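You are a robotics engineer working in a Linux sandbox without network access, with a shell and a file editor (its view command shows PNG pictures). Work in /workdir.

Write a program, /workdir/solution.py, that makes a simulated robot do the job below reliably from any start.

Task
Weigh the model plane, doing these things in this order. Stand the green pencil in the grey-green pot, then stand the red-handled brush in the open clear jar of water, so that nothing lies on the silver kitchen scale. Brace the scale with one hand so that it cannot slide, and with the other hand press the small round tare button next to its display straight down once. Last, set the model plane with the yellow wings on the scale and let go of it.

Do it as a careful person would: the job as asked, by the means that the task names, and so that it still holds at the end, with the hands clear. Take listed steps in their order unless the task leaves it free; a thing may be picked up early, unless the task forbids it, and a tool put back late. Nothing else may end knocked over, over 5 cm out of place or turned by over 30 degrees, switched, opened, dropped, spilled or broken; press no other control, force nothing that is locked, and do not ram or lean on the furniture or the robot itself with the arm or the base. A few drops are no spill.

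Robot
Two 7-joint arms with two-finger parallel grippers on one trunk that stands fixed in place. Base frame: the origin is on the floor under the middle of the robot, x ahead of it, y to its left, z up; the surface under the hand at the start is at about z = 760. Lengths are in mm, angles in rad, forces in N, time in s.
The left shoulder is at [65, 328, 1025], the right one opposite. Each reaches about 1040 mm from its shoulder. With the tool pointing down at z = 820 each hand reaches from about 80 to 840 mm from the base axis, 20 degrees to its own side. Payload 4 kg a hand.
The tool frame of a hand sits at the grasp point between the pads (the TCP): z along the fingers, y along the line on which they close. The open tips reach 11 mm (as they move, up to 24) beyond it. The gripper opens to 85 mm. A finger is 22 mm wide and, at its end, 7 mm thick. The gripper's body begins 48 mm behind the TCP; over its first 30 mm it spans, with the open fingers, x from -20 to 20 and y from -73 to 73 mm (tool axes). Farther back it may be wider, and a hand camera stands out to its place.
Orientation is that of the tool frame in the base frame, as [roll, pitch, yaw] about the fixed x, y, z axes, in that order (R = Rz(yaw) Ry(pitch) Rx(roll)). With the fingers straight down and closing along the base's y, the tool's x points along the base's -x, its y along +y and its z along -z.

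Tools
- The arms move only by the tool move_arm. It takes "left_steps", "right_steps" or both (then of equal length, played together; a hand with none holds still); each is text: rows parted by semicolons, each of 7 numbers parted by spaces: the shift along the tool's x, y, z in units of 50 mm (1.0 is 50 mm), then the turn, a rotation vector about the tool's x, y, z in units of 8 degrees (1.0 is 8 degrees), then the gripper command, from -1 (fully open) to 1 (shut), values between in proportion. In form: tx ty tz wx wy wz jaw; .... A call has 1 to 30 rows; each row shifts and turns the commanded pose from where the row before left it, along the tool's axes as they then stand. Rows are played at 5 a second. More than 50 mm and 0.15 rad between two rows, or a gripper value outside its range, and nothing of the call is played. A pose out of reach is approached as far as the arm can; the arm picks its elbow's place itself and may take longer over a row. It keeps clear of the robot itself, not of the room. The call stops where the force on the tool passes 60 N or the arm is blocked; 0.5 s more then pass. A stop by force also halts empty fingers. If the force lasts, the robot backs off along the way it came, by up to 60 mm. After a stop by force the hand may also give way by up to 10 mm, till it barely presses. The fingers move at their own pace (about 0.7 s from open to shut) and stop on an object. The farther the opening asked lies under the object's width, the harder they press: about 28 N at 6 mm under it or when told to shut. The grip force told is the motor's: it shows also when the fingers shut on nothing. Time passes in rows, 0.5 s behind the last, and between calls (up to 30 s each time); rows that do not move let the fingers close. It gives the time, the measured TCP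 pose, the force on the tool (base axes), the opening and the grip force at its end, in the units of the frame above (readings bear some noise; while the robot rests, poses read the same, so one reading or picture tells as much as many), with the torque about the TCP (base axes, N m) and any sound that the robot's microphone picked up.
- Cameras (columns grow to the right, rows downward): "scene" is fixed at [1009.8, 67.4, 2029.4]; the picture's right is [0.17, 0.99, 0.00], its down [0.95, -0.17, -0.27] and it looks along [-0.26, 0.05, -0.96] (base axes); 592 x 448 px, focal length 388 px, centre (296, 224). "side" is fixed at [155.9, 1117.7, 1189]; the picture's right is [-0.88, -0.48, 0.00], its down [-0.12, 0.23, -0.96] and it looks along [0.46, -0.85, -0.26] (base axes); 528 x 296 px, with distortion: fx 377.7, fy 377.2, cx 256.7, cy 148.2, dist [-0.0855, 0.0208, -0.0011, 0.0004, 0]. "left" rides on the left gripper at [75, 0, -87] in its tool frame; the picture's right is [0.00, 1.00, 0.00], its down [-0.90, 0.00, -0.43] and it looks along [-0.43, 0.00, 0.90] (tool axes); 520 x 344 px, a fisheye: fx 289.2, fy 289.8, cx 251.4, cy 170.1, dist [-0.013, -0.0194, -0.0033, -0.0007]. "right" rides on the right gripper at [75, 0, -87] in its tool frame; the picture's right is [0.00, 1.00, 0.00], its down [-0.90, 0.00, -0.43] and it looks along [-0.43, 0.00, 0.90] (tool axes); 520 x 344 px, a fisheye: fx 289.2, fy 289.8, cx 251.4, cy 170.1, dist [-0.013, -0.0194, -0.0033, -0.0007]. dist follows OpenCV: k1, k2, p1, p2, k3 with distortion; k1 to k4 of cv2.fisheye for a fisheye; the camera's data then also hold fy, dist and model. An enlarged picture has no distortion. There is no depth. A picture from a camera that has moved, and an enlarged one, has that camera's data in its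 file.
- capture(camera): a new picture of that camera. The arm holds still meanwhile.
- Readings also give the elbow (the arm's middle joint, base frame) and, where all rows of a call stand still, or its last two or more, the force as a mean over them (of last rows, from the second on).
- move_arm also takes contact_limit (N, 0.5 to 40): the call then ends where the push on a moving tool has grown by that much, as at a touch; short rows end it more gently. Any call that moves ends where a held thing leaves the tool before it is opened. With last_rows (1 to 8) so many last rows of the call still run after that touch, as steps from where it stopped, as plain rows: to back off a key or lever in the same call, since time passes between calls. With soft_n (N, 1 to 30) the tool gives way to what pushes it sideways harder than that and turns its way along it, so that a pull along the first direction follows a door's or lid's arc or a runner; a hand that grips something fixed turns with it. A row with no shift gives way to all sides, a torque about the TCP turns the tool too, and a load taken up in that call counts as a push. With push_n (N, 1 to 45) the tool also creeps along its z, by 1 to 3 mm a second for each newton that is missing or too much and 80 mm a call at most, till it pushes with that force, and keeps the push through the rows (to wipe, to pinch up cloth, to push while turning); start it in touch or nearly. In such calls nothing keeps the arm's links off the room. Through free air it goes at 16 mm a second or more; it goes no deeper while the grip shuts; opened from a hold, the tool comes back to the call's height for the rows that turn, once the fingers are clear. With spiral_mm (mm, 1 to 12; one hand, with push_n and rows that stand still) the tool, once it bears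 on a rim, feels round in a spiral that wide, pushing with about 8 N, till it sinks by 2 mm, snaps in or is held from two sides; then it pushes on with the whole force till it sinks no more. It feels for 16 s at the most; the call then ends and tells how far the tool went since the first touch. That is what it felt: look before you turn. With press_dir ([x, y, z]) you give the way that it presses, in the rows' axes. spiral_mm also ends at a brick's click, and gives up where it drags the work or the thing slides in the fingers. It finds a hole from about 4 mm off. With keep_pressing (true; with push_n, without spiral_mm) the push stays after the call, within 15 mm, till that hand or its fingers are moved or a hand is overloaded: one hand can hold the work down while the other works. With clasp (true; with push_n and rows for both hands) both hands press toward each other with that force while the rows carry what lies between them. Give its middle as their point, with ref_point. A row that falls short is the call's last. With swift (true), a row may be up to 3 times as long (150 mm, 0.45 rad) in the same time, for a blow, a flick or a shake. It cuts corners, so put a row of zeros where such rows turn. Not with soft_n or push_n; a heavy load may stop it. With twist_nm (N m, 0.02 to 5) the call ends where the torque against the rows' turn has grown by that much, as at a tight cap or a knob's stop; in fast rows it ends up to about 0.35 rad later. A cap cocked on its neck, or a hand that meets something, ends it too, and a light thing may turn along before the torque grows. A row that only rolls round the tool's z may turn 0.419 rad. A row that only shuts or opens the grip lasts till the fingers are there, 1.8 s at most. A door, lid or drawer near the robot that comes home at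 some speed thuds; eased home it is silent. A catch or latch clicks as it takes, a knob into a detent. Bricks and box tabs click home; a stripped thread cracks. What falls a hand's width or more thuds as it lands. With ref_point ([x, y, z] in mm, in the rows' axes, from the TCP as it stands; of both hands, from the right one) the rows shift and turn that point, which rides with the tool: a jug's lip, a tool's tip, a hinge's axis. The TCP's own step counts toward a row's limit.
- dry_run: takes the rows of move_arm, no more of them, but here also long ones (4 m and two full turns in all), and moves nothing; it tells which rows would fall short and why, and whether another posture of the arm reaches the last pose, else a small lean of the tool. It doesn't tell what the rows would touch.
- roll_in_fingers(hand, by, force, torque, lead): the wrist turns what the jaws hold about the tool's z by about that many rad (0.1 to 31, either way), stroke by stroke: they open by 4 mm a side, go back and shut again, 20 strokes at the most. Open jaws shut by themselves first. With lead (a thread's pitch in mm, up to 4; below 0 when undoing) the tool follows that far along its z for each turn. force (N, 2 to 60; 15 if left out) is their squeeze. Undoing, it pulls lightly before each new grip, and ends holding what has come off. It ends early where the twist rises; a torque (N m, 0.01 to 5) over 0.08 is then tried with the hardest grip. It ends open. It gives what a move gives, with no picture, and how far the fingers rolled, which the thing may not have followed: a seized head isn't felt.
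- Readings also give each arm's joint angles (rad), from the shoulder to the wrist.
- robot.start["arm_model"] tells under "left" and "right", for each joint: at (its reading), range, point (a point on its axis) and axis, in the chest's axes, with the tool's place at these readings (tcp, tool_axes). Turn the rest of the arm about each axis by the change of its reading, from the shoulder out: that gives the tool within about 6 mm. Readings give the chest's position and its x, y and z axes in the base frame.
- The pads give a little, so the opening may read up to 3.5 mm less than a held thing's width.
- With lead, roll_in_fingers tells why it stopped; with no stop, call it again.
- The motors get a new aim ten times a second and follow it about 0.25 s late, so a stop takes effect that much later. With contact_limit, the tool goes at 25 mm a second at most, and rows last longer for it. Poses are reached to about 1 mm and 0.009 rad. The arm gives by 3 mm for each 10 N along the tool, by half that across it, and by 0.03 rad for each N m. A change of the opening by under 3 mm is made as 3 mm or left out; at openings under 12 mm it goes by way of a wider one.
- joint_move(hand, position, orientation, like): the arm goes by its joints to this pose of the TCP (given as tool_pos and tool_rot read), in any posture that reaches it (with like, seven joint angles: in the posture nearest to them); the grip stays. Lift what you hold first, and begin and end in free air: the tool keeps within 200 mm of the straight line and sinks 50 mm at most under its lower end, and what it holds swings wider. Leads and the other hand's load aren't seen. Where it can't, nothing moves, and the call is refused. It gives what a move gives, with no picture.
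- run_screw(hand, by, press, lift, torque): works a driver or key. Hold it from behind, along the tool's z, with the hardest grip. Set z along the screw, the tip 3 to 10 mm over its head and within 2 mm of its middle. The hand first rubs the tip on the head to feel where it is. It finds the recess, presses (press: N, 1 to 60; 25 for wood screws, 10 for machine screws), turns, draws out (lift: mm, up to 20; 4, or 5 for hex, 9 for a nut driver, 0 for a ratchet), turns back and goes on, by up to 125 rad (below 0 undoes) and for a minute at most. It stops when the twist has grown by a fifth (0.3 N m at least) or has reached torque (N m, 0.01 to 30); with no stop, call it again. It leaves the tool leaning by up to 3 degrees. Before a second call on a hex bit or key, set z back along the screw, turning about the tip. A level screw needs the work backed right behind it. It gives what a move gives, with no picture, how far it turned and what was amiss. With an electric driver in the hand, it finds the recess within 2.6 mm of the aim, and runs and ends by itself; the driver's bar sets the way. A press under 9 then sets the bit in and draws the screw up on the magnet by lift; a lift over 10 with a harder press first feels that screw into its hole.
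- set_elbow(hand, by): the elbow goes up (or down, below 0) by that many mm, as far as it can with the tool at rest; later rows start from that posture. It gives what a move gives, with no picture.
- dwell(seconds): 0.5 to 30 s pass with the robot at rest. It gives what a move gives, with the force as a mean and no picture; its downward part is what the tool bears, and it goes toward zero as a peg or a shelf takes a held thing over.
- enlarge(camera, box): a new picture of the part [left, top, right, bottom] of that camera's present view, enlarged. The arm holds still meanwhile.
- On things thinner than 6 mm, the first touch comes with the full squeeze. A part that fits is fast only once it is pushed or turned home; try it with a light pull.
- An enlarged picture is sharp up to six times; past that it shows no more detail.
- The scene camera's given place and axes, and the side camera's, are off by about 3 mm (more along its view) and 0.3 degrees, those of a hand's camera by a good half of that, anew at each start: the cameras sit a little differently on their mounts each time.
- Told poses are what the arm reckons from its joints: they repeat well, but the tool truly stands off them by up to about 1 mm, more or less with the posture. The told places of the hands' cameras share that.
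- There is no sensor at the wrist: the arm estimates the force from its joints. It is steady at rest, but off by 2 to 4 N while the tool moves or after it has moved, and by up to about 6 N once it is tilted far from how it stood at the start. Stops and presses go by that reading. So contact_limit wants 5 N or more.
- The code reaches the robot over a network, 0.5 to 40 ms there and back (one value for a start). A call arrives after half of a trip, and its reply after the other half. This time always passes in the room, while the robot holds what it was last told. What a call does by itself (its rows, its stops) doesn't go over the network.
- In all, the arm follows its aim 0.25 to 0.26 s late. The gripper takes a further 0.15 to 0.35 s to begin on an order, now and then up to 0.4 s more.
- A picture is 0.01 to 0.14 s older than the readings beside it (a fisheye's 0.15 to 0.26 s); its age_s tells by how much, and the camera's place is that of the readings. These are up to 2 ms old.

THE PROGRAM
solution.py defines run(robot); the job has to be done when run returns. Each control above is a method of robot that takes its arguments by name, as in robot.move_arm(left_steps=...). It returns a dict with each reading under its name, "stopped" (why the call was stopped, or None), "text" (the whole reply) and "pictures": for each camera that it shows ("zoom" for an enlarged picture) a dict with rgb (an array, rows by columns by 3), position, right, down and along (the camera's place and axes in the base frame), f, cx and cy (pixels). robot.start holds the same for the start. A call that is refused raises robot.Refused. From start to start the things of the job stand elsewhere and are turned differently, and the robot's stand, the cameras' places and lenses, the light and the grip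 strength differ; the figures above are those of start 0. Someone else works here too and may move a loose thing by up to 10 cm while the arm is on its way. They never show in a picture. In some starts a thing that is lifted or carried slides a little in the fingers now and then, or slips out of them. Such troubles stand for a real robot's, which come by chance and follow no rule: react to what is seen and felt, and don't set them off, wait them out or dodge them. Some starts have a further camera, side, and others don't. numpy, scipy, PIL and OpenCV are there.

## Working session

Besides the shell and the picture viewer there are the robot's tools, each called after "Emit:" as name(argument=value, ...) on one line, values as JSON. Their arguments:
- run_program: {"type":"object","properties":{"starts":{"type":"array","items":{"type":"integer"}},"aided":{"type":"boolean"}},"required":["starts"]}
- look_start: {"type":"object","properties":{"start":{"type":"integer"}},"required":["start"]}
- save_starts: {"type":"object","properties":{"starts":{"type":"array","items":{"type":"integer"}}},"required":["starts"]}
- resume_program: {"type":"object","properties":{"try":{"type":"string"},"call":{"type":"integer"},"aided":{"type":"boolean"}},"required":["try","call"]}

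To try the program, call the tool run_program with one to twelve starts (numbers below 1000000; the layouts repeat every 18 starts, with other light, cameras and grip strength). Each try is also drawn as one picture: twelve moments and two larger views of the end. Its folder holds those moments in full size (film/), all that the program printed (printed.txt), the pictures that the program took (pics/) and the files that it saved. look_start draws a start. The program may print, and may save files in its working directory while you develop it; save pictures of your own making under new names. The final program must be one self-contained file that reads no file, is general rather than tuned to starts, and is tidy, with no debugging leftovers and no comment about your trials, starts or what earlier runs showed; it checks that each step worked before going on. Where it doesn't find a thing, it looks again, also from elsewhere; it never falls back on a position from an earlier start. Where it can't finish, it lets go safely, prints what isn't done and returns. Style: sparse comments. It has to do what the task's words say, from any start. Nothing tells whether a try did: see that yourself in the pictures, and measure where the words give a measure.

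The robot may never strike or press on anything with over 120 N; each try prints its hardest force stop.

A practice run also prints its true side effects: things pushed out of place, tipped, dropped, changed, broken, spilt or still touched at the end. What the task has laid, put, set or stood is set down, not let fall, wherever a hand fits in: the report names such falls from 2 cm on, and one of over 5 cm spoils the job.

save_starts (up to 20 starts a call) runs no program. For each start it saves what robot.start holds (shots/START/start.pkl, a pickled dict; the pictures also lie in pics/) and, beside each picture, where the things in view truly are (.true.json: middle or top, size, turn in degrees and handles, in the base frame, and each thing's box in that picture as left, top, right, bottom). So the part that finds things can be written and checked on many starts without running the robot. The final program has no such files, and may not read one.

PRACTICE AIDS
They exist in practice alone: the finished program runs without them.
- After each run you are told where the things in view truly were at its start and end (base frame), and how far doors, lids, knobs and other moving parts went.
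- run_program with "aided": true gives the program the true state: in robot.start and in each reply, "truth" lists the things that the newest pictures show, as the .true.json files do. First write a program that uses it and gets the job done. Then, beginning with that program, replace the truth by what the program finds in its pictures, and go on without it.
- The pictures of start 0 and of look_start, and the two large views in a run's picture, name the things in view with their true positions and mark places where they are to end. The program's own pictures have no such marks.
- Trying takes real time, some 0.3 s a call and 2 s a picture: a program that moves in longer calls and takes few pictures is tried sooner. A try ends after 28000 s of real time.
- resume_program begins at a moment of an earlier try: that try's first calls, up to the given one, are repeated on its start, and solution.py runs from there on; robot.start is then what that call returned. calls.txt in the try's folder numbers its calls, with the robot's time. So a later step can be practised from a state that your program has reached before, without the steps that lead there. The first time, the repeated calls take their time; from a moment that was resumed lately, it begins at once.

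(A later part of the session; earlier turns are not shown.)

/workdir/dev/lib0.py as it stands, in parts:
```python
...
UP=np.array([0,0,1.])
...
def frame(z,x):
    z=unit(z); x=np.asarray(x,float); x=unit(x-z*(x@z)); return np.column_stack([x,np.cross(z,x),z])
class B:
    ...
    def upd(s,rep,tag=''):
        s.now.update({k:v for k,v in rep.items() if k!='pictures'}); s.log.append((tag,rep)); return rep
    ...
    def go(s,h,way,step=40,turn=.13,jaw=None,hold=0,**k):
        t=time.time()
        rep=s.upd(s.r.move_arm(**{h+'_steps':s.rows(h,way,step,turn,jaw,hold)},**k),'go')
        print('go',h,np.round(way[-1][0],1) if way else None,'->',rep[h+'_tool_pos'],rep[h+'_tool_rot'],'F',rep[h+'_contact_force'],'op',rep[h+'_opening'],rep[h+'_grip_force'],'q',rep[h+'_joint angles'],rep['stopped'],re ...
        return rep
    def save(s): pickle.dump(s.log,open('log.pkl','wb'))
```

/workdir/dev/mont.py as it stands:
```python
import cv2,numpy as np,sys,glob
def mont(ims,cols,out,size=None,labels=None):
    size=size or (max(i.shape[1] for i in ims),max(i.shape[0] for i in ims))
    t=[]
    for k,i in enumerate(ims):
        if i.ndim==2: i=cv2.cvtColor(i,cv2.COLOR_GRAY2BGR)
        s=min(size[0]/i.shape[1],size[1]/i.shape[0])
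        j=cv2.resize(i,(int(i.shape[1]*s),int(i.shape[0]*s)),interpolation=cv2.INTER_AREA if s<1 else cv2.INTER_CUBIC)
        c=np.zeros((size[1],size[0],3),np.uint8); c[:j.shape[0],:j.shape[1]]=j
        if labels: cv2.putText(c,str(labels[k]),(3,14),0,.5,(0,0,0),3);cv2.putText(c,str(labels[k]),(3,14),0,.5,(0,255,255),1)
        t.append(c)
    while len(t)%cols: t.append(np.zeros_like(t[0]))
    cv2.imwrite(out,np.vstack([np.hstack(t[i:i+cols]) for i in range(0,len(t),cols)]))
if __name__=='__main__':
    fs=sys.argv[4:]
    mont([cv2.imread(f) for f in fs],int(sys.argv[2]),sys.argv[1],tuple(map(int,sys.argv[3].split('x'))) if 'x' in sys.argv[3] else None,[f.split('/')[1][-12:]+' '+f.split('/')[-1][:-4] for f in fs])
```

View /workdir/view/a.png

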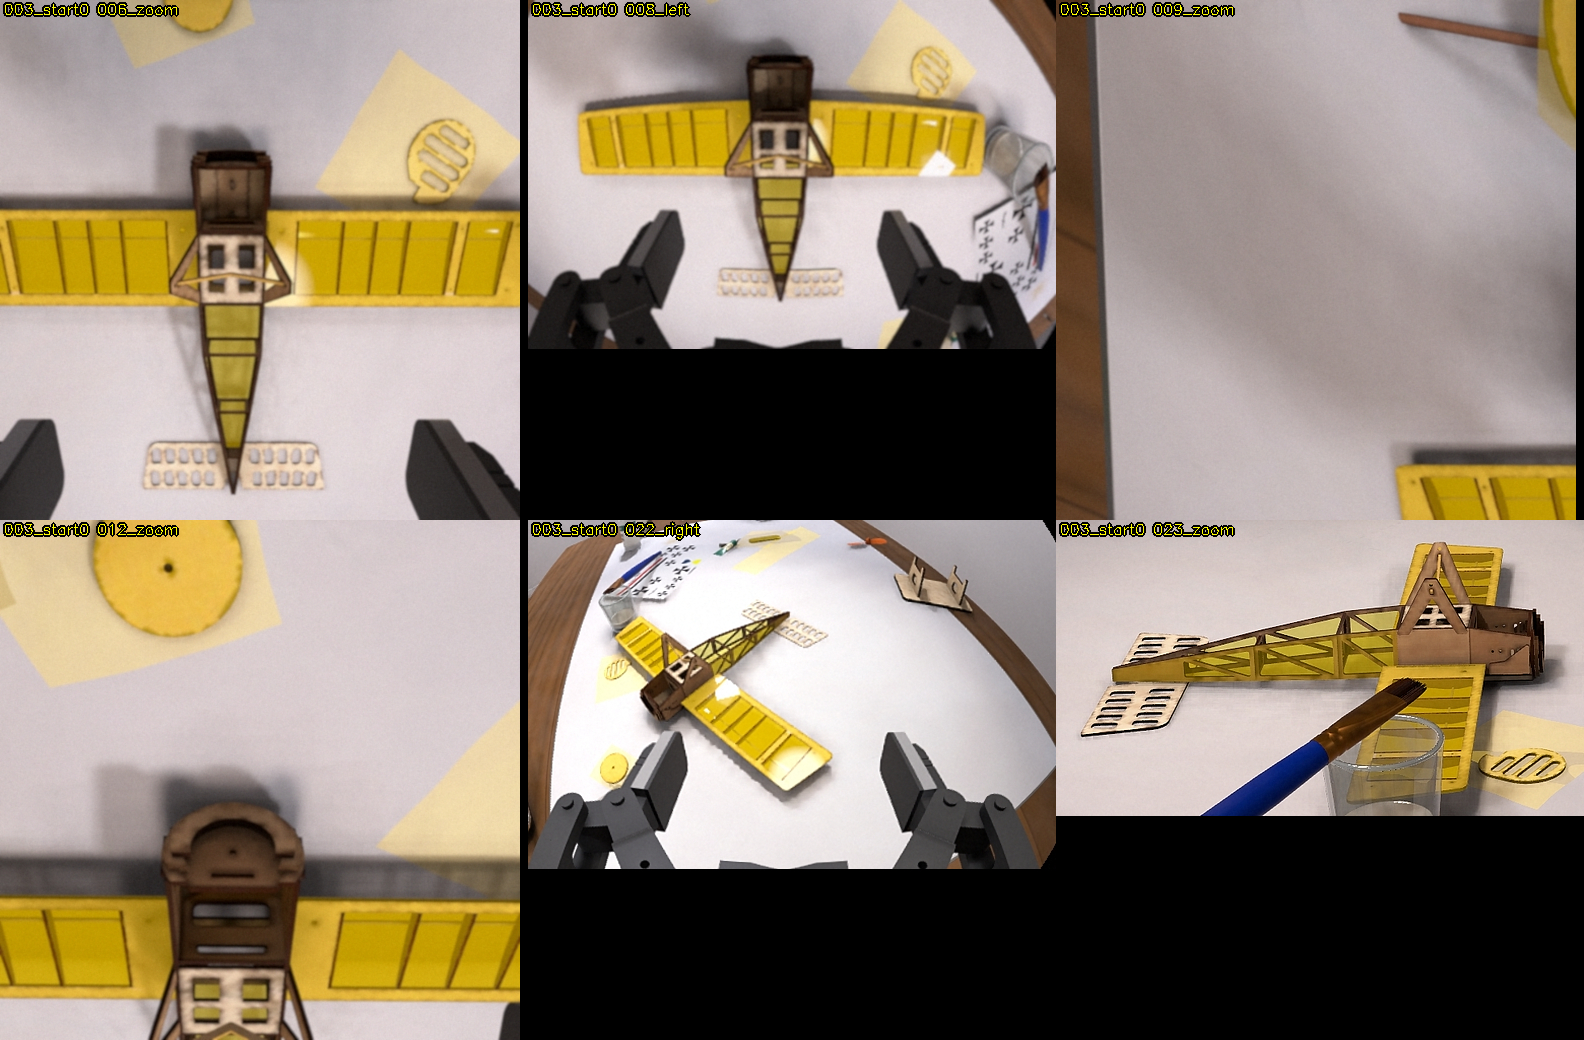

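```bash
cd /workdir && sed -n 4p runs/003_start0/printed.txt | cut -c1-400; sed -n 5,32p runs/003_start0/printed.txt | cut -c1-600 | grep -v "^right_\|^chest"; cat > dev/cam.py <<'E'
import numpy as np, cv2, json, glob, pickle
def load(f):
    p=json.load(open(f.replace('.png','.json')))
    for k in ('position','right','down','along','dist'):
        if k in p: p[k]=np.array(p[k],float)
    p['rgb']=cv2.imread(f)[:,:,::-1].copy(); return p
def project(p,X):
    d=np.asarray(X,float)-p['position']
    x,y,z=d@p['right'],d@p['down'],d@p['along']
    if p.get('model')=='fisheye':
        r=np.hypot(x,y)+1e-9; t=np.arctan2(r,z); k=p['dist']; t2=t*t
        s=t*(1+t2*(k[0]+t2*(k[1]+t2*(k[2]+t2*k[3]))))/r; x,y=x*s,y*s
    else:
        x,y=x/z,y/z
        if 'dist' in p:
            k1,k2,p1,p2,k3=p['dist']; r2=x*x+y*y; s=1+r2*(k1+r2*(k2+r2*k3))
            x,y=x*s+2*p1*x*y+p2*(r2+2*x*x),y*s+p1*(r2+2*y*y)+2*p2*x*y
    return np.stack([p['cx']+p['f']*x,p['cy']+p.get('fy',p['f'])*y],-1)-0.5
def ortho(p,o,ex,ey,w,h,res):
    u,v=np.meshgrid(np.arange(-w,w,res),np.arange(-h,h,res))
    X=np.array(o)+u[...,None]*np.array(ex)+v[...,None]*np.array(ey)
    m=project(p,X).astype(np.float32)
    return cv2.remap(p['rgb'],m[...,0],m[...,1],cv2.INTER_LINEAR)
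def grid(im,w,h,res,step=10):
    im=im[:,:,::-1].copy()
    for a in range(-int(w//step)*step,int(w),step):
        x=int(round((a+w)/res)); im[::4,x]=(255,0,0) if a%50 else (0,0,255)
        if a%(2*step)==0: cv2.putText(im,str(a),(x+1,10),0,.33,(255,0,0))
    for a in range(-int(h//step)*step,int(h),step):
        y=int(round((a+h)/res)); im[y,::4]=(255,0,0) if a%50 else (0,0,255)
        if a%(2*step)==0: cv2.putText(im,str(a),(0,y-1),0,.33,(255,0,0))
    return im
def truth(s):
    T={}
    for f in glob.glob(f'/workdir/shots/{s}/pics/*.true.json'):
        for t in json.load(open(f))['things']: T[t['name']]=t
    return T
E
cd dev; python3 -c "
from cam import *
t=np.array([.848,.53,0]); sp=np.array([.53,-.848,0]); c=np.array([804,362,0.]);U=np.array([0,0,1.])
a=grid(ortho(load('../runs/003_start0/pics/006_zoom.png'),c+U*795,t,sp,130,45,.2),130,45,.2)
b=grid(ortho(load('../runs/003_start0/pics/006_zoom.png'),c+U*766,t,sp,130,45,.2),130,45,.2)
d=grid(ortho(load('../runs/003_start0/pics/023_zoom.png'),c+U*800-sp*18,t,-U,130,45,.2),130,45,.2)
cv2.imwrite('../view/a.png',np.vstack([a,b,d]))
"
```

```text
{'stopped': None, 'text': 'left hand would fall short: row 3, 4 (row 3: joint 6, 7 at its end (1 is at the shoulder); short by 10.0 mm and 0.07 rad; another posture of the arm reaches the last pose)', 'left hand would fall short': 'row 3, 4 (row 3: joint 6, 7 at its end (1 is at the shoulder); short by 10.0 mm and 0.07 rad; another posture of the arm reaches the last pose)', 'truth': [{'name': 'pe
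go left [761.6 335.5 950. ] -> [755.7, 335.9, 952.9] [-3.138, 0.0, -2.588] F [-1.9, 1.6, -1.2] op 85.1 0.2 q [3.058, -1.237, 1.97, 0.119, 1.134, 1.855, 2.557] None 3.5 [] 2.4
clock: 3.5
left_tool_pos: [755.7, 335.9, 952.9]
left_tool_rot: [-3.138, 0.0, -2.588]
left_contact_force: [-1.9, 1.6, -1.2]
left_torque: [-0.2, -0.16, -0.07]
left_opening: 85.1
left_grip_force: 0.2
left_joint angles: [3.058, -1.237, 1.97, 0.119, 1.134, 1.855, 2.557]
left_elbow: [455.0, 349.1, 1167.9]
left hand out of reach, approached as far as the arm can: row 11 (row 11: joint 1 at its end (1 is at the shoulder); short by 6.0 mm and 0.0 rad)
left joints allow a turn about the tool's z of: [0.524, -5.585]
['stopped', 'text', 'clock', 'left_tool_pos', 'left_tool_rot', 'left_contact_force', 'left_torque', 'left_opening', 'left_grip_force', 'left_joint angles', 'left_elbow', 'left hand out of reach, approached as far as the arm can', 'right_tool_pos', 'right_tool_rot', 'right_contact_force', 'right_torque', 'right_opening', 'right_grip_force', 'right_joint angles', 'right_elbow', "left joints allow a turn about the tool's z of", 'chest position', 'chest axes', 'truth', 'pictures']
go left [761.6 335.5 870. ] -> [761.2, 336.5, 869.9] [3.138, 0.002, -2.587] F [0.2, 0.5, 1.2] op 85.1 0.0 q [2.922, -1.293, 1.941, 0.466, 1.124, 1.66, 2.374] None 4.7 [] 0.9
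taken ['stopped', 'text', 'taken', 'truth', 'pictures']
1.50 times; it has an f, cx and cy of its own {'position': array([696.9, 296.8, 957.4]), 'right': array([-0.5264,  0.8502,  0.0035]), 'down': array([0.7667, 0.473 , 0.4342]), 'along': array([ 0.3674,  0.2313, -0.9008]), 'f': 434.9, 'cx': 721.2, 'cy': 573.0, 'age_s': 0.222}
go left [668.3 277.2 880. ] -> [668.7, 277.1, 880.1] [-3.139, 0.386, -2.576] F [0.7, 1.9, -1.0] op 85.1 0.0 q [2.749, -0.974, 2.012, 1.529, 1.325, 1.213, 1.553] None 6.4 [] 1.3
go left [ 583.5  224.2 1000. ] -> [584.4, 224.6, 1001.3] [-3.142, -0.005, -2.59] F [0.2, 2.3, -1.2] op 85.1 0.2 q [2.731, -0.904, 1.773, 1.239, 0.876, 1.623, 1.812] None 7.9 [] 1.0
```

View /workdir/view/a.png

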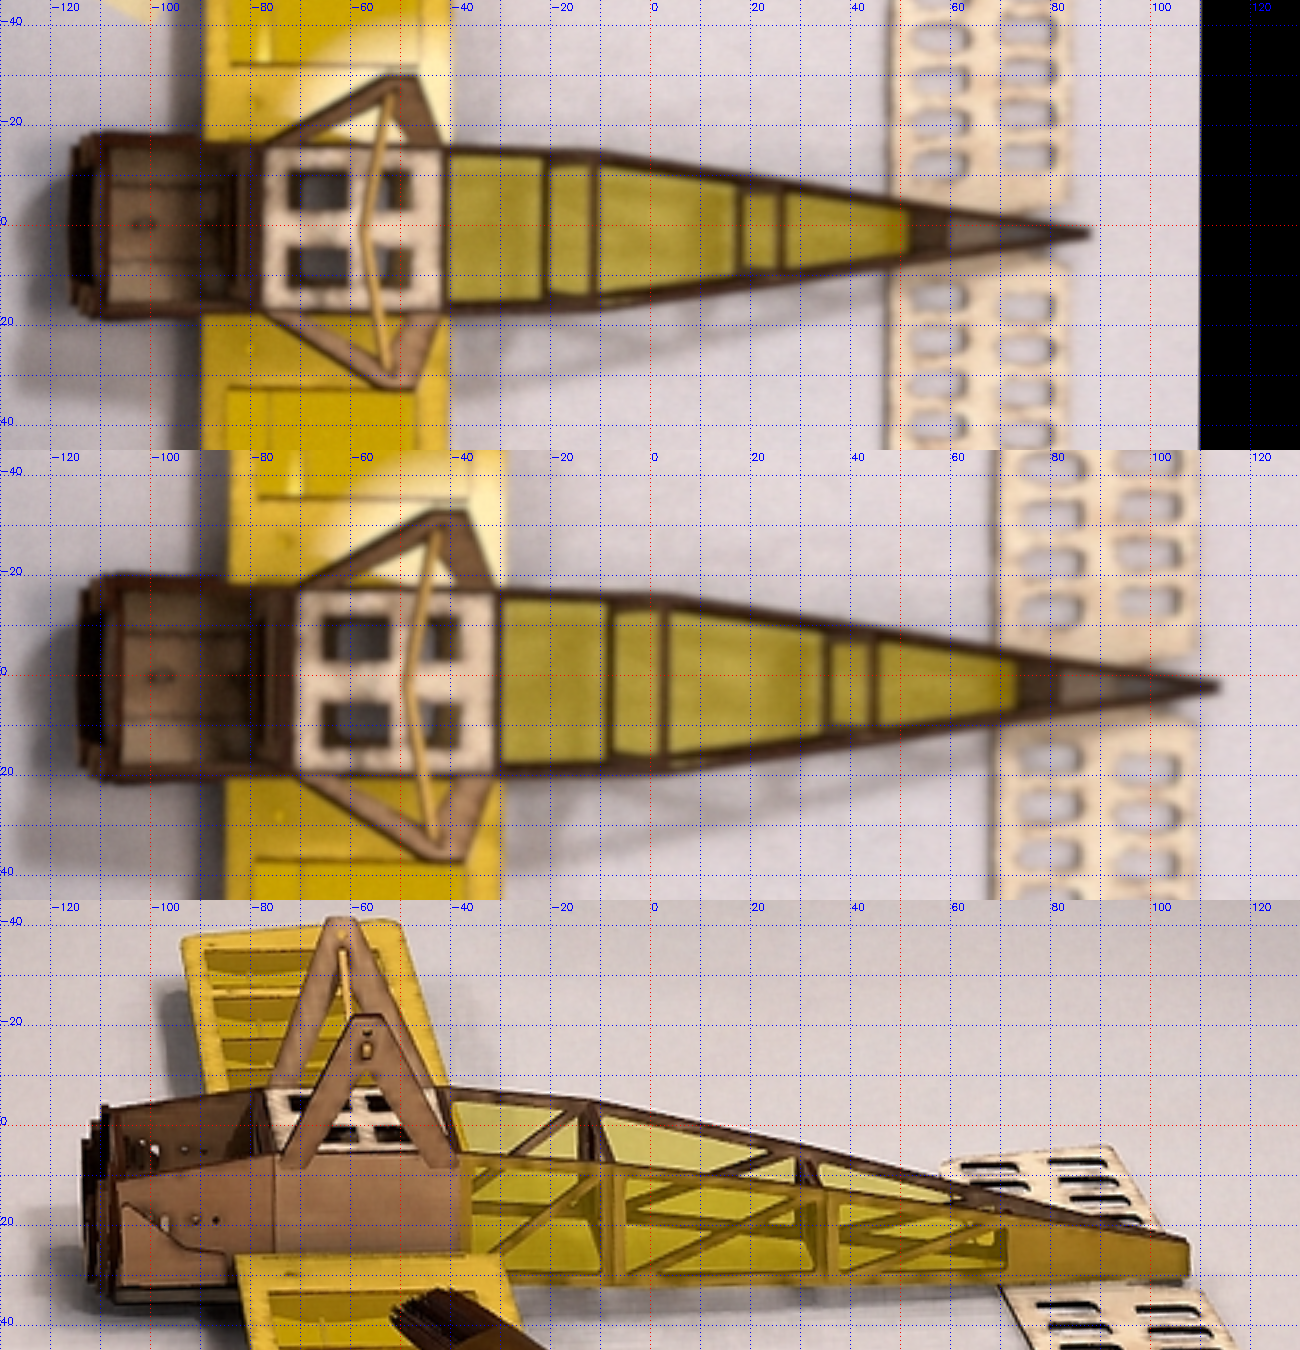

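```bash
cd /workdir && python3 -c "
import pickle
for s in range(18):
    d=pickle.load(open(f'shots/{s}/start.pkl','rb')); print(s,d['left_joint angles'],d['right_joint angles'],d['arm_model']['left']['axis'][0],d['arm_model']['right']['axis'][0])
"
cat >> dev/lib0.py <<'E'
class Chain:
    def __init__(s,start,h):
        m=start['arm_model'][h]; A=np.array(start['chest axes']); o=np.array(start['chest position'])
        s.at=np.array(m['at']); s.lim=np.array(m['range']); s.pt=np.array(m['point'])@A+o; s.ax=np.array(m['axis'])@A
        s.ax/=np.linalg.norm(s.ax,axis=1)[:,None]
        s.tcp=np.array(m['tcp'])@A+o; s.R=(np.array(m['tool_axes'])@A).T
    def fk(s,q):
        R=np.eye(3); t=np.zeros(3); P=[];A=[]
        T=Rot.from_rotvec(s.ax*(q-s.at)[:,None]).as_matrix()
        for i in range(7):
            P.append(R@s.pt[i]+t); A.append(R@s.ax[i]); R=R@T[i]; t=P[-1]-R@s.pt[i]
        return R@s.tcp+t,R@s.R,np.array(P),np.array(A)
    def ik(s,p,R,q):
        q=np.array(q,float)
        for it in range(100):
            p0,R0,P,A=s.fk(q)
            e=np.r_[(p-p0)/300,Rot.from_matrix(R@R0.T).as_rotvec()]
            if np.linalg.norm(e)<1e-3: return (q+np.pi)%(2*np.pi)-np.pi
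            J=np.vstack([np.cross(A,p0-P).T/300,A.T]); J[:,2]=0
            d=J.T@np.linalg.solve(J@J.T+1e-3*np.eye(6),e); q+=d*min(1,.4/np.abs(d).max())
def jm(b,h,p,R):
    c=Chain(b.r.start,h); q=c.ik(np.array(p,float),R,[0,.5,0,1.4,0,1.2,0]); t=time.time()
    rep=b.upd(b.r.joint_move(hand=h,position=[float(x) for x in p],orientation=[float(x) for x in Rot.from_matrix(R).as_euler('xyz')],like=[float(x) for x in q]))
    print('jm',h,np.round(p,1),np.round(q,2),'->',rep[h+'_tool_pos'],rep[h+'_joint angles'],rep[h+'_contact_force'],rep['stopped'],rep['clock'],round(time.time()-t,1))
def zoom(b,cam,c,r):
    p=b.r.start['pictures'][cam]; d=np.array(c,float)-p['position']
    u,v=p['cx']+p['f']*d@p['right']/(d@p['along']),p['cy']+p['f']*d@p['down']/(d@p['along'])
    h=r*p['f']/(d@p['along'])
    return b.upd(b.r.enlarge(camera=cam,box=[int(u-h),int(v-h*.76),int(u+h),int(v+h*.76)]))
def extra(rep): print('   ',[l for l in rep['text'].split('\n') if not l.startswith(('left_','right_','chest','clock'))])
E
python3 -c "
exec(open('dev/lib0.py').read())
np.set_printoptions(precision=2,suppress=True,linewidth=150)
for s in (0,5):
  d=pickle.load(open(f'shots/{s}/start.pkl','rb'))
  for h in ('left','right'):
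    c=Chain(d,h); p,R,P,A=c.fk(np.zeros(7)); print(h,p,R.ravel()); 
    if s==0: print(np.hstack([P,A]))
"
cat dev/lib0.py - > solution.py <<'E'
def run(robot):
    b=B(robot)
    T={t['name']:t for t in robot.start['truth']}
    c=np.array(T['kitchen scale']['centre']);c[2]=778; y=np.radians(T['kitchen scale']['yaw']); ex=np.array([np.cos(y),np.sin(y),0]); ey=np.cross(UP,ex)
    bt=np.array(T['kitchen scale tare button']['handles'][0])
    b.go('left',[],jaw=1,hold=1);b.go('right',[],jaw=1,hold=1)
    jm(b,'right',[350,-250,1000],frame(-UP,[1,0,0]))
    RL=frame(-UP,ey); pl=c-ex*55+ey*80+UP*24
    jm(b,'left',pl+UP*100,RL)
    b.go('left',[(pl+UP*12,RL)],hold=2)
    b.upd(robot.capture(camera='left'))
    for h in (4,2,1,0,-1,-2,-3):
        b.go('left',[(pl+UP*h,RL)],hold=3)
    zoom(b,'scene',c,150);zoom(b,'side',c,150)
    b.go('left',[(pl+UP*2,RL)],hold=3)
    extra(b.go('left',[],hold=10,push_n=8,keep_pressing=True))
    zoom(b,'side',c,150)
    RR=frame(-UP,ex); pr=bt+UP*24
    jm(b,'right',pr+UP*100,RR)
    print(b.now['left_contact_force'])
    b.go('right',[(pr+UP*12,RR)],hold=2)
    b.upd(robot.capture(camera='right'))
    for h in (4,2,1,0,-1,-2,-3,-4,-5):
        r=b.go('right',[(pr+UP*h,RR)],hold=3)
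        print([t.get('now') for t in r['truth'] if 'button' in t['name']],r['left_contact_force']);extra(r)
    b.go('right',[(pr+UP*60,RR)],hold=2)
    b.upd(robot.capture(camera='right'))
    b.go('left',[(pl+UP*60,RL)],hold=3)
    robot.dwell(seconds=2)
    b.upd(robot.capture(camera='right'))
    b.save()
E
```

```text
0 [1.929, -0.613, 1.197, 1.464, 0.595, 1.866, 2.536] [0.796, 0.354, -0.009, 1.374, 0.003, 1.414, 2.337] [0.0, 0.0, -1.0] [0.0, 0.0, 1.0]
1 [0.12, 0.326, -0.541, 1.244, 0.166, 1.614, 2.51] [-0.412, 0.255, -0.998, 1.384, 0.215, 1.614, 2.58] [0.0, 0.0, -1.0] [0.0, 0.0, 1.0]
2 [-0.634, 0.483, -1.244, 1.407, 0.457, 1.567, 2.567] [0.621, 0.168, -0.035, 1.295, 0.005, 1.681, 2.485] [0.0, 0.0, -1.0] [0.0, 0.0, 1.0]
3 [-0.347, 0.403, -1.143, 1.429, 0.365, 1.538, 2.367] [-0.098, 0.208, -0.597, 1.285, 0.117, 1.684, 2.663] [0.0, 0.0, -1.0] [0.0, 0.0, 1.0]
4 [0.075, 0.269, -0.485, 1.408, 0.126, 1.494, 2.587] [-0.518, 0.342, -1.185, 1.548, 0.321, 1.466, 2.463] [0.0, 0.0, -1.0] [0.0, 0.0, 1.0]
5 [-0.667, 0.286, -1.316, 1.306, 0.283, 1.752, 2.559] [0.173, 0.094, -0.452, 1.415, 0.04, 1.642, 2.522] [0.0, 0.0, -1.0] [0.0, 0.0, 1.0]
6 [-0.168, 0.182, -0.625, 1.403, 0.106, 1.59, 2.695] [0.44, 0.01, -0.075, 1.414, 0.002, 1.717, 2.627] [0.0, 0.0, -1.0] [0.0, 0.0, 1.0]
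7 [0.239, 0.333, -0.389, 1.326, 0.126, 1.504, 2.525] [-0.433, 0.241, -0.998, 1.375, 0.202, 1.632, 2.602] [0.0, 0.0, -1.0] [0.0, 0.0, 1.0]
8 [0.592, 0.44, -0.049, 0.953, 0.019, 1.749, 2.51] [2.046, -0.531, 1.171, 1.59, 0.494, 1.752, 2.307] [0.0, 0.0, -1.0] [0.0, 0.0, 1.0]
9 [-0.014, 0.182, -0.463, 1.29, 0.082, 1.686, 2.709] [0.534, 0.098, -0.068, 1.382, 0.007, 1.662, 2.543] [0.0, 0.0, -1.0] [0.0, 0.0, 1.0]
10 [0.576, 0.131, -0.052, 1.33, 0.007, 1.679, 2.513] [0.412, 0.005, -0.098, 1.435, 0.0, 1.7, 2.63] [0.0, 0.0, -1.0] [0.0, 0.0, 1.0]
11 [1.227, 0.213, 1.744, 1.468, -0.209, 1.707, -2.651] [0.813, 0.349, 0.023, 1.381, -0.007, 1.412, 2.353] [0.0, 0.0, -1.0] [0.0, 0.0, 1.0]
12 [-0.15, 0.19, -0.606, 1.484, 0.108, 1.503, 2.686] [-0.576, 0.325, -1.225, 1.524, 0.305, 1.508, 2.494] [0.0, 0.0, -1.0] [0.0, 0.0, 1.0]
13 [0.56, 0.073, -0.007, 1.332, 0.0, 1.737, 2.574] [-0.014, 0.29, -0.618, 1.398, 0.168, 1.506, 2.545] [0.0, 0.0, -1.0] [0.0, 0.0, 1.0]
14 [-1.271, 0.368, -1.892, 1.471, 0.358, 1.778, 2.574] [0.74, 0.286, -0.019, 1.286, 0.005, 1.569, 2.382] [0.0, 0.0, -1.0] [0.0, 0.0, 1.0]
15 [-0.698, 0.482, -1.573, 1.496, 0.483, 1.637, 2.302] [-0.143, 0.222, -0.67, 1.312, 0.138, 1.655, 2.637] [0.0, 0.0, -1.0] [0.0, 0.0, 1.0]
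16 [-0.436, 0.208, -0.935, 1.457, 0.166, 1.559, 2.651] [0.684, 0.22, -0.016, 1.257, 0.003, 1.663, 2.442] [0.0, 0.0, -1.0] [0.0, 0.0, 1.0]
17 [-0.658, 0.288, -1.292, 1.374, 0.278, 1.682, 2.552] [0.037, 0.307, -0.59, 1.382, 0.169, 1.503, 2.525] [0.0, 0.0, -1.0] [0.0, 0.0, 1.0]
left [  60.09  328.7  2069.6 ] [-1. -0. -0.  0. -1. -0. -0. -0.  1.]
[[  60.17  329.99  896.5     0.      0.     -1.  ]
 [  60.2   335.34 1024.9     0.      1.      0.  ]
 [  60.15  341.77 1235.34   -0.      0.      1.  ]
 [  60.11  335.32 1445.69    0.      1.     -0.  ]
 [  60.13  329.07 1654.14    0.      0.      1.  ]
 [  60.12  328.88 1760.09    0.      1.     -0.  ]
 [  60.11  328.7  1927.5    -0.     -0.      1.  ]]
right [  60.09 -328.75 2069.54] [-1. -0.  0.  0. -1. -0.  0. -0.  1.]
[[  60.03 -330.01  896.5     0.      0.      1.  ]
 [  59.97 -335.39 1024.9     0.      1.      0.  ]
 [  60.04 -341.77 1235.26   -0.     -0.     -1.  ]
 [  60.07 -335.36 1445.7     0.      1.      0.  ]
 [  60.06 -329.05 1654.05   -0.     -0.     -1.  ]
 [  60.06 -328.83 1760.04    0.      1.      0.  ]
 [  60.11 -328.71 1927.54   -0.      0.     -1.  ]]
left [  60.21  328.57 2069.4 ] [-1.  0.  0. -0. -1. -0.  0. -0.  1.]
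right [  59.99 -328.87 2069.47] [-1. -0. -0.  0. -1. -0. -0. -0.  1.]
```

Emit:
run_program(starts=[0], aided=true)

```text
start 0: the program ran to its end; ended at 61 s after 35 calls; force stops 0; side effects: none; picture: runs/004_start0/film.png
truly, at the start (base frame, mm): pencil middle [419.0, 213.0, 782.0], turned -63.0 degrees; brush pot middle [364.0, -4.0, 815.0], turned 45.0 degrees; model stand middle [1178.0, 428.0, 789.0], turned 66.0 degrees; dope brush middle [475.0, 248.0, 783.0], turned -63.0 degrees; rinsing jar middle [523.0, -120.0, 804.0], turned 104.0 degrees; kitchen scale middle [430.0, 219.0, 769.0], turned -63.0 degrees; kitchen scale tare button middle [387.0, 142.0, 779.0], slid to -0.0 (shut 0.0, open 2.0); model plane middle [804.0, 362.0, 793.0], turned -58.0 degrees; wing frame middle [680.0, -70.0, 762.0], turned -86.0 degrees; tissue scrap middle [655.0, 209.0, 780.0], its own corners [[628.0, 196.0, 793.0], [680.0, 213.0, 801.0], [679.0, 227.0, 768.0], [629.0, 211.0, 761.0]], 41% lying open
truly, at the end (base frame, mm): pencil middle [419.0, 213.0, 782.0], turned -63.0 degrees; brush pot middle [364.0, -4.0, 815.0], turned 45.0 degrees; model stand middle [1178.0, 428.0, 789.0], turned 66.0 degrees; dope brush middle [475.0, 248.0, 783.0], turned -63.0 degrees; rinsing jar middle [523.0, -120.0, 804.0], turned 104.0 degrees; kitchen scale middle [430.0, 219.0, 769.0], turned -63.0 degrees; kitchen scale tare button middle [387.0, 142.0, 779.0], slid to -0.0 (shut 0.0, open 2.0); model plane middle [804.0, 362.0, 793.0], turned -58.0 degrees; wheel middle [656.0, 253.0, 761.0], turned -70.0 degrees; tissue scrap middle [655.0, 209.0, 780.0], its own corners [[628.0, 196.0, 793.0], [680.0, 213.0, 801.0], [679.0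, 227.0, 768.0], [629.0, 211.0, 761.0]], 41% lying open; tissue scrap middle [664.0, 246.0, 762.0], its own corners [[653.0, 282.0, 762.0], [624.0, 249.0, 761.0], [681.0, 212.0, 760.0], [700.0, 242.0, 761.0]], 100% lying open; wheel on a stick middle [657.0, 208.0, 776.0], turned 17.0 degrees; rudder middle [655.0, 397.0, 761.0], turned -88.0 degrees; tissue square middle [661.0, 389.0, 761.0], its own corners [[624.0, 432.0, 760.0], [625.0, 347.0, 760.0], [699.0, 350.0, 760.0], [696.0, 427.0, 760.0]], 100% lying open; cocktail stick middle [667.0, 179.0, 769.0], turned 17.0 degrees; paste glass middle [657.0, 499.0, 788.0], turned -90.0 degrees
truly, parts that move: kitchen scale tare button slides from 0 (shut) to 2 (open) mm: -0 at the start, -0 to 2 on the way, -0 at the end
.5, 807.4] [-3.14, -0.002, -1.098] F [-0.2, -1.4, 0.7] op 0.0 22.4 q [0.974, 0.857, 0.023, 1.335, -0.019, 0.948, -2.046] None 46.7 [] 2.1
[-0.0] [-2.7, 1.9, 8.2]
    ["right joints allow a turn about the tool's z of: [1.571, -5.76]"]
go right [387. 142. 806.] -> [386.1, 141.7, 805.3] [3.138, 0.005, -1.098] F [0.5, -1.7, 0.6] op 0.0 22.7 q [0.969, 0.86, 0.017, 1.335, -0.024, 0.948, -2.04] None 48.0 [] 2.1
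[-0.0] [-2.5, 2.0, 8.2]
    ["right joints allow a turn about the tool's z of: [1.571, -5.76]"]
go right [387. 142. 805.] -> [387.0, 142.6, 805.4] [-3.138, 0.0, -1.098] F [0.9, -1.0, 0.2] op 0.0 22.3 q [0.976, 0.86, 0.023, 1.335, -0.019, 0.944, -2.047] None 49.4 [] 2.3
[-0.0] [-2.5, 2.0, 8.2]
    ["right joints allow a turn about the tool's z of: [1.571, -5.76]"]
go right [387. 142. 804.] -> [387.5, 141.8, 803.9] [3.14, -0.007, -1.098] F [0.0, -0.5, 1.4] op 0.0 17.9 q [0.965, 0.867, 0.002, 1.328, 0.005, 0.951, -2.065] None 50.7 [] 2.2
[-0.0] [-2.6, 2.0, 8.2]
    ["right joints allow a turn about the tool's z of: [1.571, -5.76]"]
go right [387. 142. 803.] -> [387.4, 141.7, 803.0] [3.138, 0.005, -1.107] F [0.5, -1.0, 2.6] op 0.0 17.9 q [0.956, 0.866, -0.003, 1.335, -0.003, 0.942, -2.063] None 52.0 [] 2.3
[0.9] [-2.6, 1.9, 8.1]
    ["right joints allow a turn about the tool's z of: [1.571, -5.76]", 'heard: click']
go right [387. 142. 802.] -> [387.0, 141.8, 802.5] [-3.136, -0.002, -1.098] F [-0.4, -0.7, 2.6] op 0.0 18.0 q [0.965, 0.864, 0.0, 1.342, 0.003, 0.932, -2.063] None 53.3 [] 2.5
[1.3] [-2.7, 1.9, 8.0]
    ["right joints allow a turn about the tool's z of: [1.571, -5.76]"]
go right [387. 142. 801.] -> [387.2, 142.1, 801.7] [3.138, 0.003, -1.098] F [-0.6, -2.1, 4.7] op 0.0 18.3 q [0.958, 0.867, -0.003, 1.333, -0.002, 0.941, -2.058] None 54.6 [] 2.6
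[2.0] [-2.7, 1.9, 8.1]
    ["right joints allow a turn about the tool's z of: [1.571, -5.76]"]
go right [387. 142. 800.] -> [387.1, 142.2, 801.6] [3.14, -0.003, -1.099] F [0.5, -1.5, 6.8] op 0.0 18.0 q [0.963, 0.869, 0.0, 1.332, 0.002, 0.944, -2.065] None 55.9 [] 2.2
[2.0] [-2.5, 2.0, 8.1]
    ["right joints allow a turn about the tool's z of: [1.571, -5.76]"]
go right [387. 142. 865.] -> [386.1, 142.4, 861.8] [3.141, -0.002, -1.098] F [0.5, -0.2, 1.8] op 0.0 22.2 q [0.967, 0.787, 0.005, 1.281, -0.003, 1.073, -2.059] None 57.2 [] 2.1
go left [476.3 304.3 862. ] -> [477.2, 304.3, 859.5] [-3.138, 0.002, 0.473] F [0.8, 0.5, -1.2] op 0.0 21.7 q [0.086, 0.494, 0.037, 1.878, -0.021, 0.773, -0.511] None 58.8 [] 1.5
```

```bash
cd /workdir && head -19 runs/004_start0/printed.txt | sed 's/ q \[[^]]*\]//' | cut -c1-300; python3 dev/mont.py view/a.png 3 520x344 $(ls runs/004_start0/pics/*.png | grep -v 000_)
```

```text
go left None -> [395.5, 373.2, 1159.0] [-3.14, 0.004, 3.142] F [0.2, 0.1, 0.2] op 0.0 21.3 None 1.7 [] 1.2
go right None -> [376.0, -1.2, 1060.9] [-3.141, 0.0, 3.141] F [0.0, 0.0, 0.0] op 0.0 22.7 None 4.3 [] 1.9
jm right [ 350 -250 1000] [ 0.27  0.04  0.    1.98  0.    1.12 -0.27] -> [349.8, -250.3, 1000.2] [0.401, 0.037, 0.148, 1.979, -0.012, 1.126, -0.244] [0.7, -0.7, 1.0] None 12.5 7.1
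jm left [476.3 304.3 902. ] [ 0.06  0.42  0.    1.83  0.    0.89 -0.53] -> [476.1, 303.9, 902.3] [0.077, 0.422, 0.028, 1.826, -0.019, 0.897, -0.51] [0.9, -1.1, -0.3] None 22.0 9.1
go left [476.3 304.3 814. ] -> [476.5, 305.0, 813.4] [-3.14, -0.003, 0.47] F [0.4, 2.1, 0.5] op 0.0 21.3 None 23.6 [] 1.6
go left [476.3 304.3 806. ] -> [476.0, 304.0, 806.9] [-3.14, -0.005, 0.47] F [1.6, 1.4, -0.3] op 0.0 20.9 None 24.9 [] 1.2
go left [476.3 304.3 804. ] -> [476.8, 304.6, 803.8] [3.141, 0.003, 0.475] F [0.7, 1.8, 0.2] op 0.0 21.2 None 26.2 [] 1.2
go left [476.3 304.3 803. ] -> [476.7, 304.6, 802.7] [3.141, 0.003, 0.475] F [0.6, 1.3, 0.3] op 0.0 21.2 None 27.5 [] 1.1
go left [476.3 304.3 802. ] -> [476.0, 303.6, 802.1] [3.142, 0.002, 0.466] F [1.2, 1.5, 2.8] op 0.0 17.4 None 28.8 [] 1.6
go left [476.3 304.3 801. ] -> [475.9, 304.0, 802.1] [3.135, -0.003, 0.475] F [-0.3, 0.3, 4.4] op 0.0 21.0 None 30.1 [] 2.1
go left [476.3 304.3 800. ] -> [476.1, 304.4, 802.2] [-3.138, -0.002, 0.468] F [-2.4, 0.7, 7.8] op 0.0 17.7 None 31.5 [] 2.2
go left [476.3 304.3 799. ] -> [476.1, 304.5, 802.2] [-3.138, -0.002, 0.468] F [-4.3, 0.6, 14.3] op 0.0 17.9 None 32.8 [] 2.3
go left [476.3 304.3 804. ] -> [476.2, 304.7, 802.2] [3.138, 0.002, 0.473] F [-3.7, 2.3, 12.4] op 0.0 17.7 None 34.1 [] 2.3
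go left None -> [476.2, 304.7, 802.3] [3.138, 0.004, 0.473] F [-2.8, 1.9, 8.2] op 0.0 18.1 None 36.6 [] 4.0
    ["left joints allow a turn about the tool's z of: [4.712, -3.491]"]
jm right [387. 142. 905.] [ 0.96  0.74  0.    1.22  0.    1.18 -2.06] -> [386.9, 141.4, 905.5] [0.967, 0.742, 0.014, 1.222, -0.012, 1.182, -2.051] [-0.5, -0.4, 0.1] None 42.6 10.3
[-2.5, 1.9, 8.1]
go right [387. 142. 817.] -> [387.1, 142.3, 816.3] [-3.138, 0.0, -1.098] F [-0.2, -1.9, 1.4] op 0.0 22.5 None 44.1 [] 2.8
go right [387. 142. 809.] -> [387.4, 142.5, 809.4] [-3.139, -0.002, -1.106] F [0.2, -1.3, 0.5] op 0.0 22.3 None 45.4 [] 2.2
```

View /workdir/view/a.png

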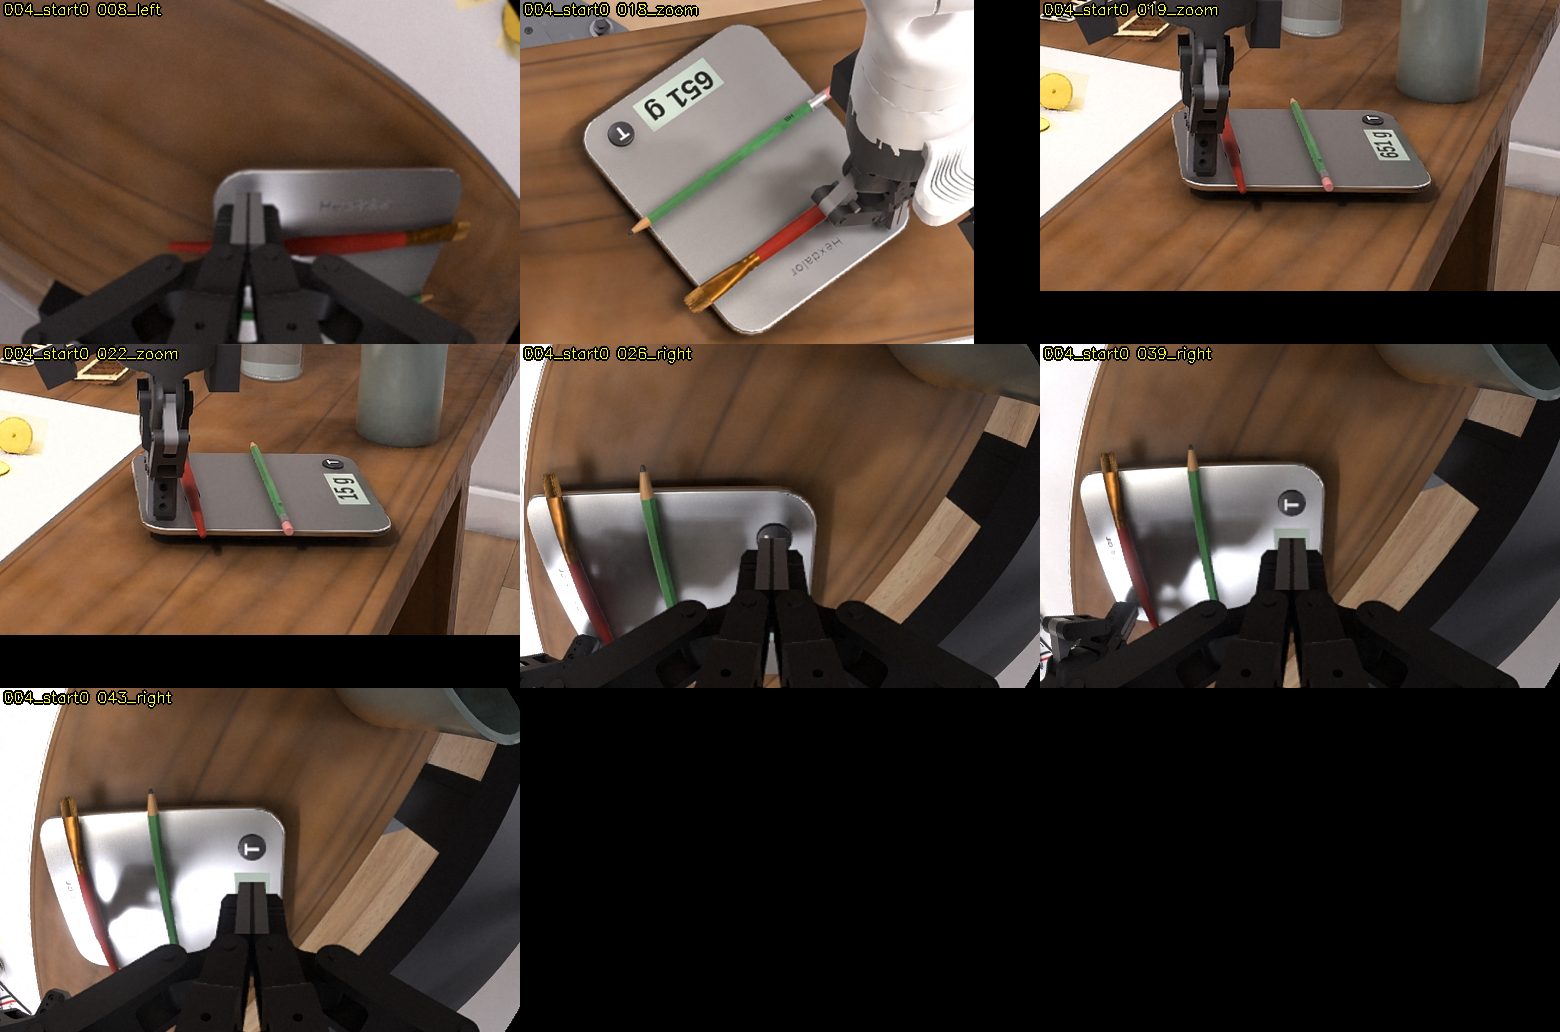

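```bash
cd /workdir && ls runs/004_start0/film; python3 -c "
import cv2
print(cv2.imread('runs/004_start0/film.png').shape, cv2.imread('runs/004_start0/film/00_0s.png').shape)"
cat dev/lib0.py - > solution.py <<'E'
def run(robot):
    b=B(robot)
    T={t['name']:t for t in robot.start['truth']}
    c=np.array(T['kitchen scale']['centre']);c[2]=778; y=np.radians(T['kitchen scale']['yaw']); ex=np.array([np.cos(y),np.sin(y),0]); ey=np.cross(UP,ex)
    bt=np.array(T['kitchen scale tare button']['handles'][0])
    n=[0]
    def disp(tag):
        zoom(b,'side',c-ey*73,50); r=b.upd(robot.dwell(seconds=.5)); print('PIC',n[0],tag,r['left_contact_force'],r['left_tool_pos'],r['right_contact_force']); n[0]+=1
    def rel(h,dz,**k): return b.upd(robot.move_arm(**{h+'_steps':f'0 0 {dz/50} 0 0 0 1; 0 0 0 0 0 0 1; 0 0 0 0 0 0 1'},**k))
    b.go('left',[],jaw=1,hold=1);b.go('right',[],jaw=1,hold=1)
    jm(b,'right',[350,-250,1000],frame(-UP,[1,0,0]))
    RL=frame(-UP,ey); pl=c-ex*55+ey*80+UP*24
    jm(b,'left',pl+UP*100,RL)
    for pl in (c-ex*55+ey*80+UP*24,c+ey*20+UP*24):
        b.go('left',[(pl+UP*40,RL),(pl+UP*1,RL)],step=15,hold=2)
        for i in range(6):
            rel('left',1); disp('step')
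        rel('left',-40)
    pl=c-ex*55+ey*80+UP*24
    b.go('left',[(pl+UP*40,RL),(pl+UP*1,RL)],step=15,hold=2)
    b.go('left',[],hold=10,push_n=6,keep_pressing=True)
    disp('push6')
    RR=frame(-UP,ex); pr=bt+UP*24
    jm(b,'right',pr+UP*100,RR)
    b.go('right',[(pr+UP*3,RR)],step=15,hold=2)
    disp('before')
    extra(rel('right',7)); disp('down')
    extra(rel('right',-40)); disp('up')
    robot.dwell(seconds=2); disp('later')
    rel('left',-40); disp('free')
    robot.dwell(seconds=2); disp('later')
    b.save()
E
```

```text
00_0s.png
01_13s.png
02_22s.png
03_22s.png
04_28s.png
05_33s.png
06_43s.png
07_48s.png
08_53s.png
09_53s.png
10_59s.png
11_61s.png
(1000, 1280, 3) (400, 640, 3)
```

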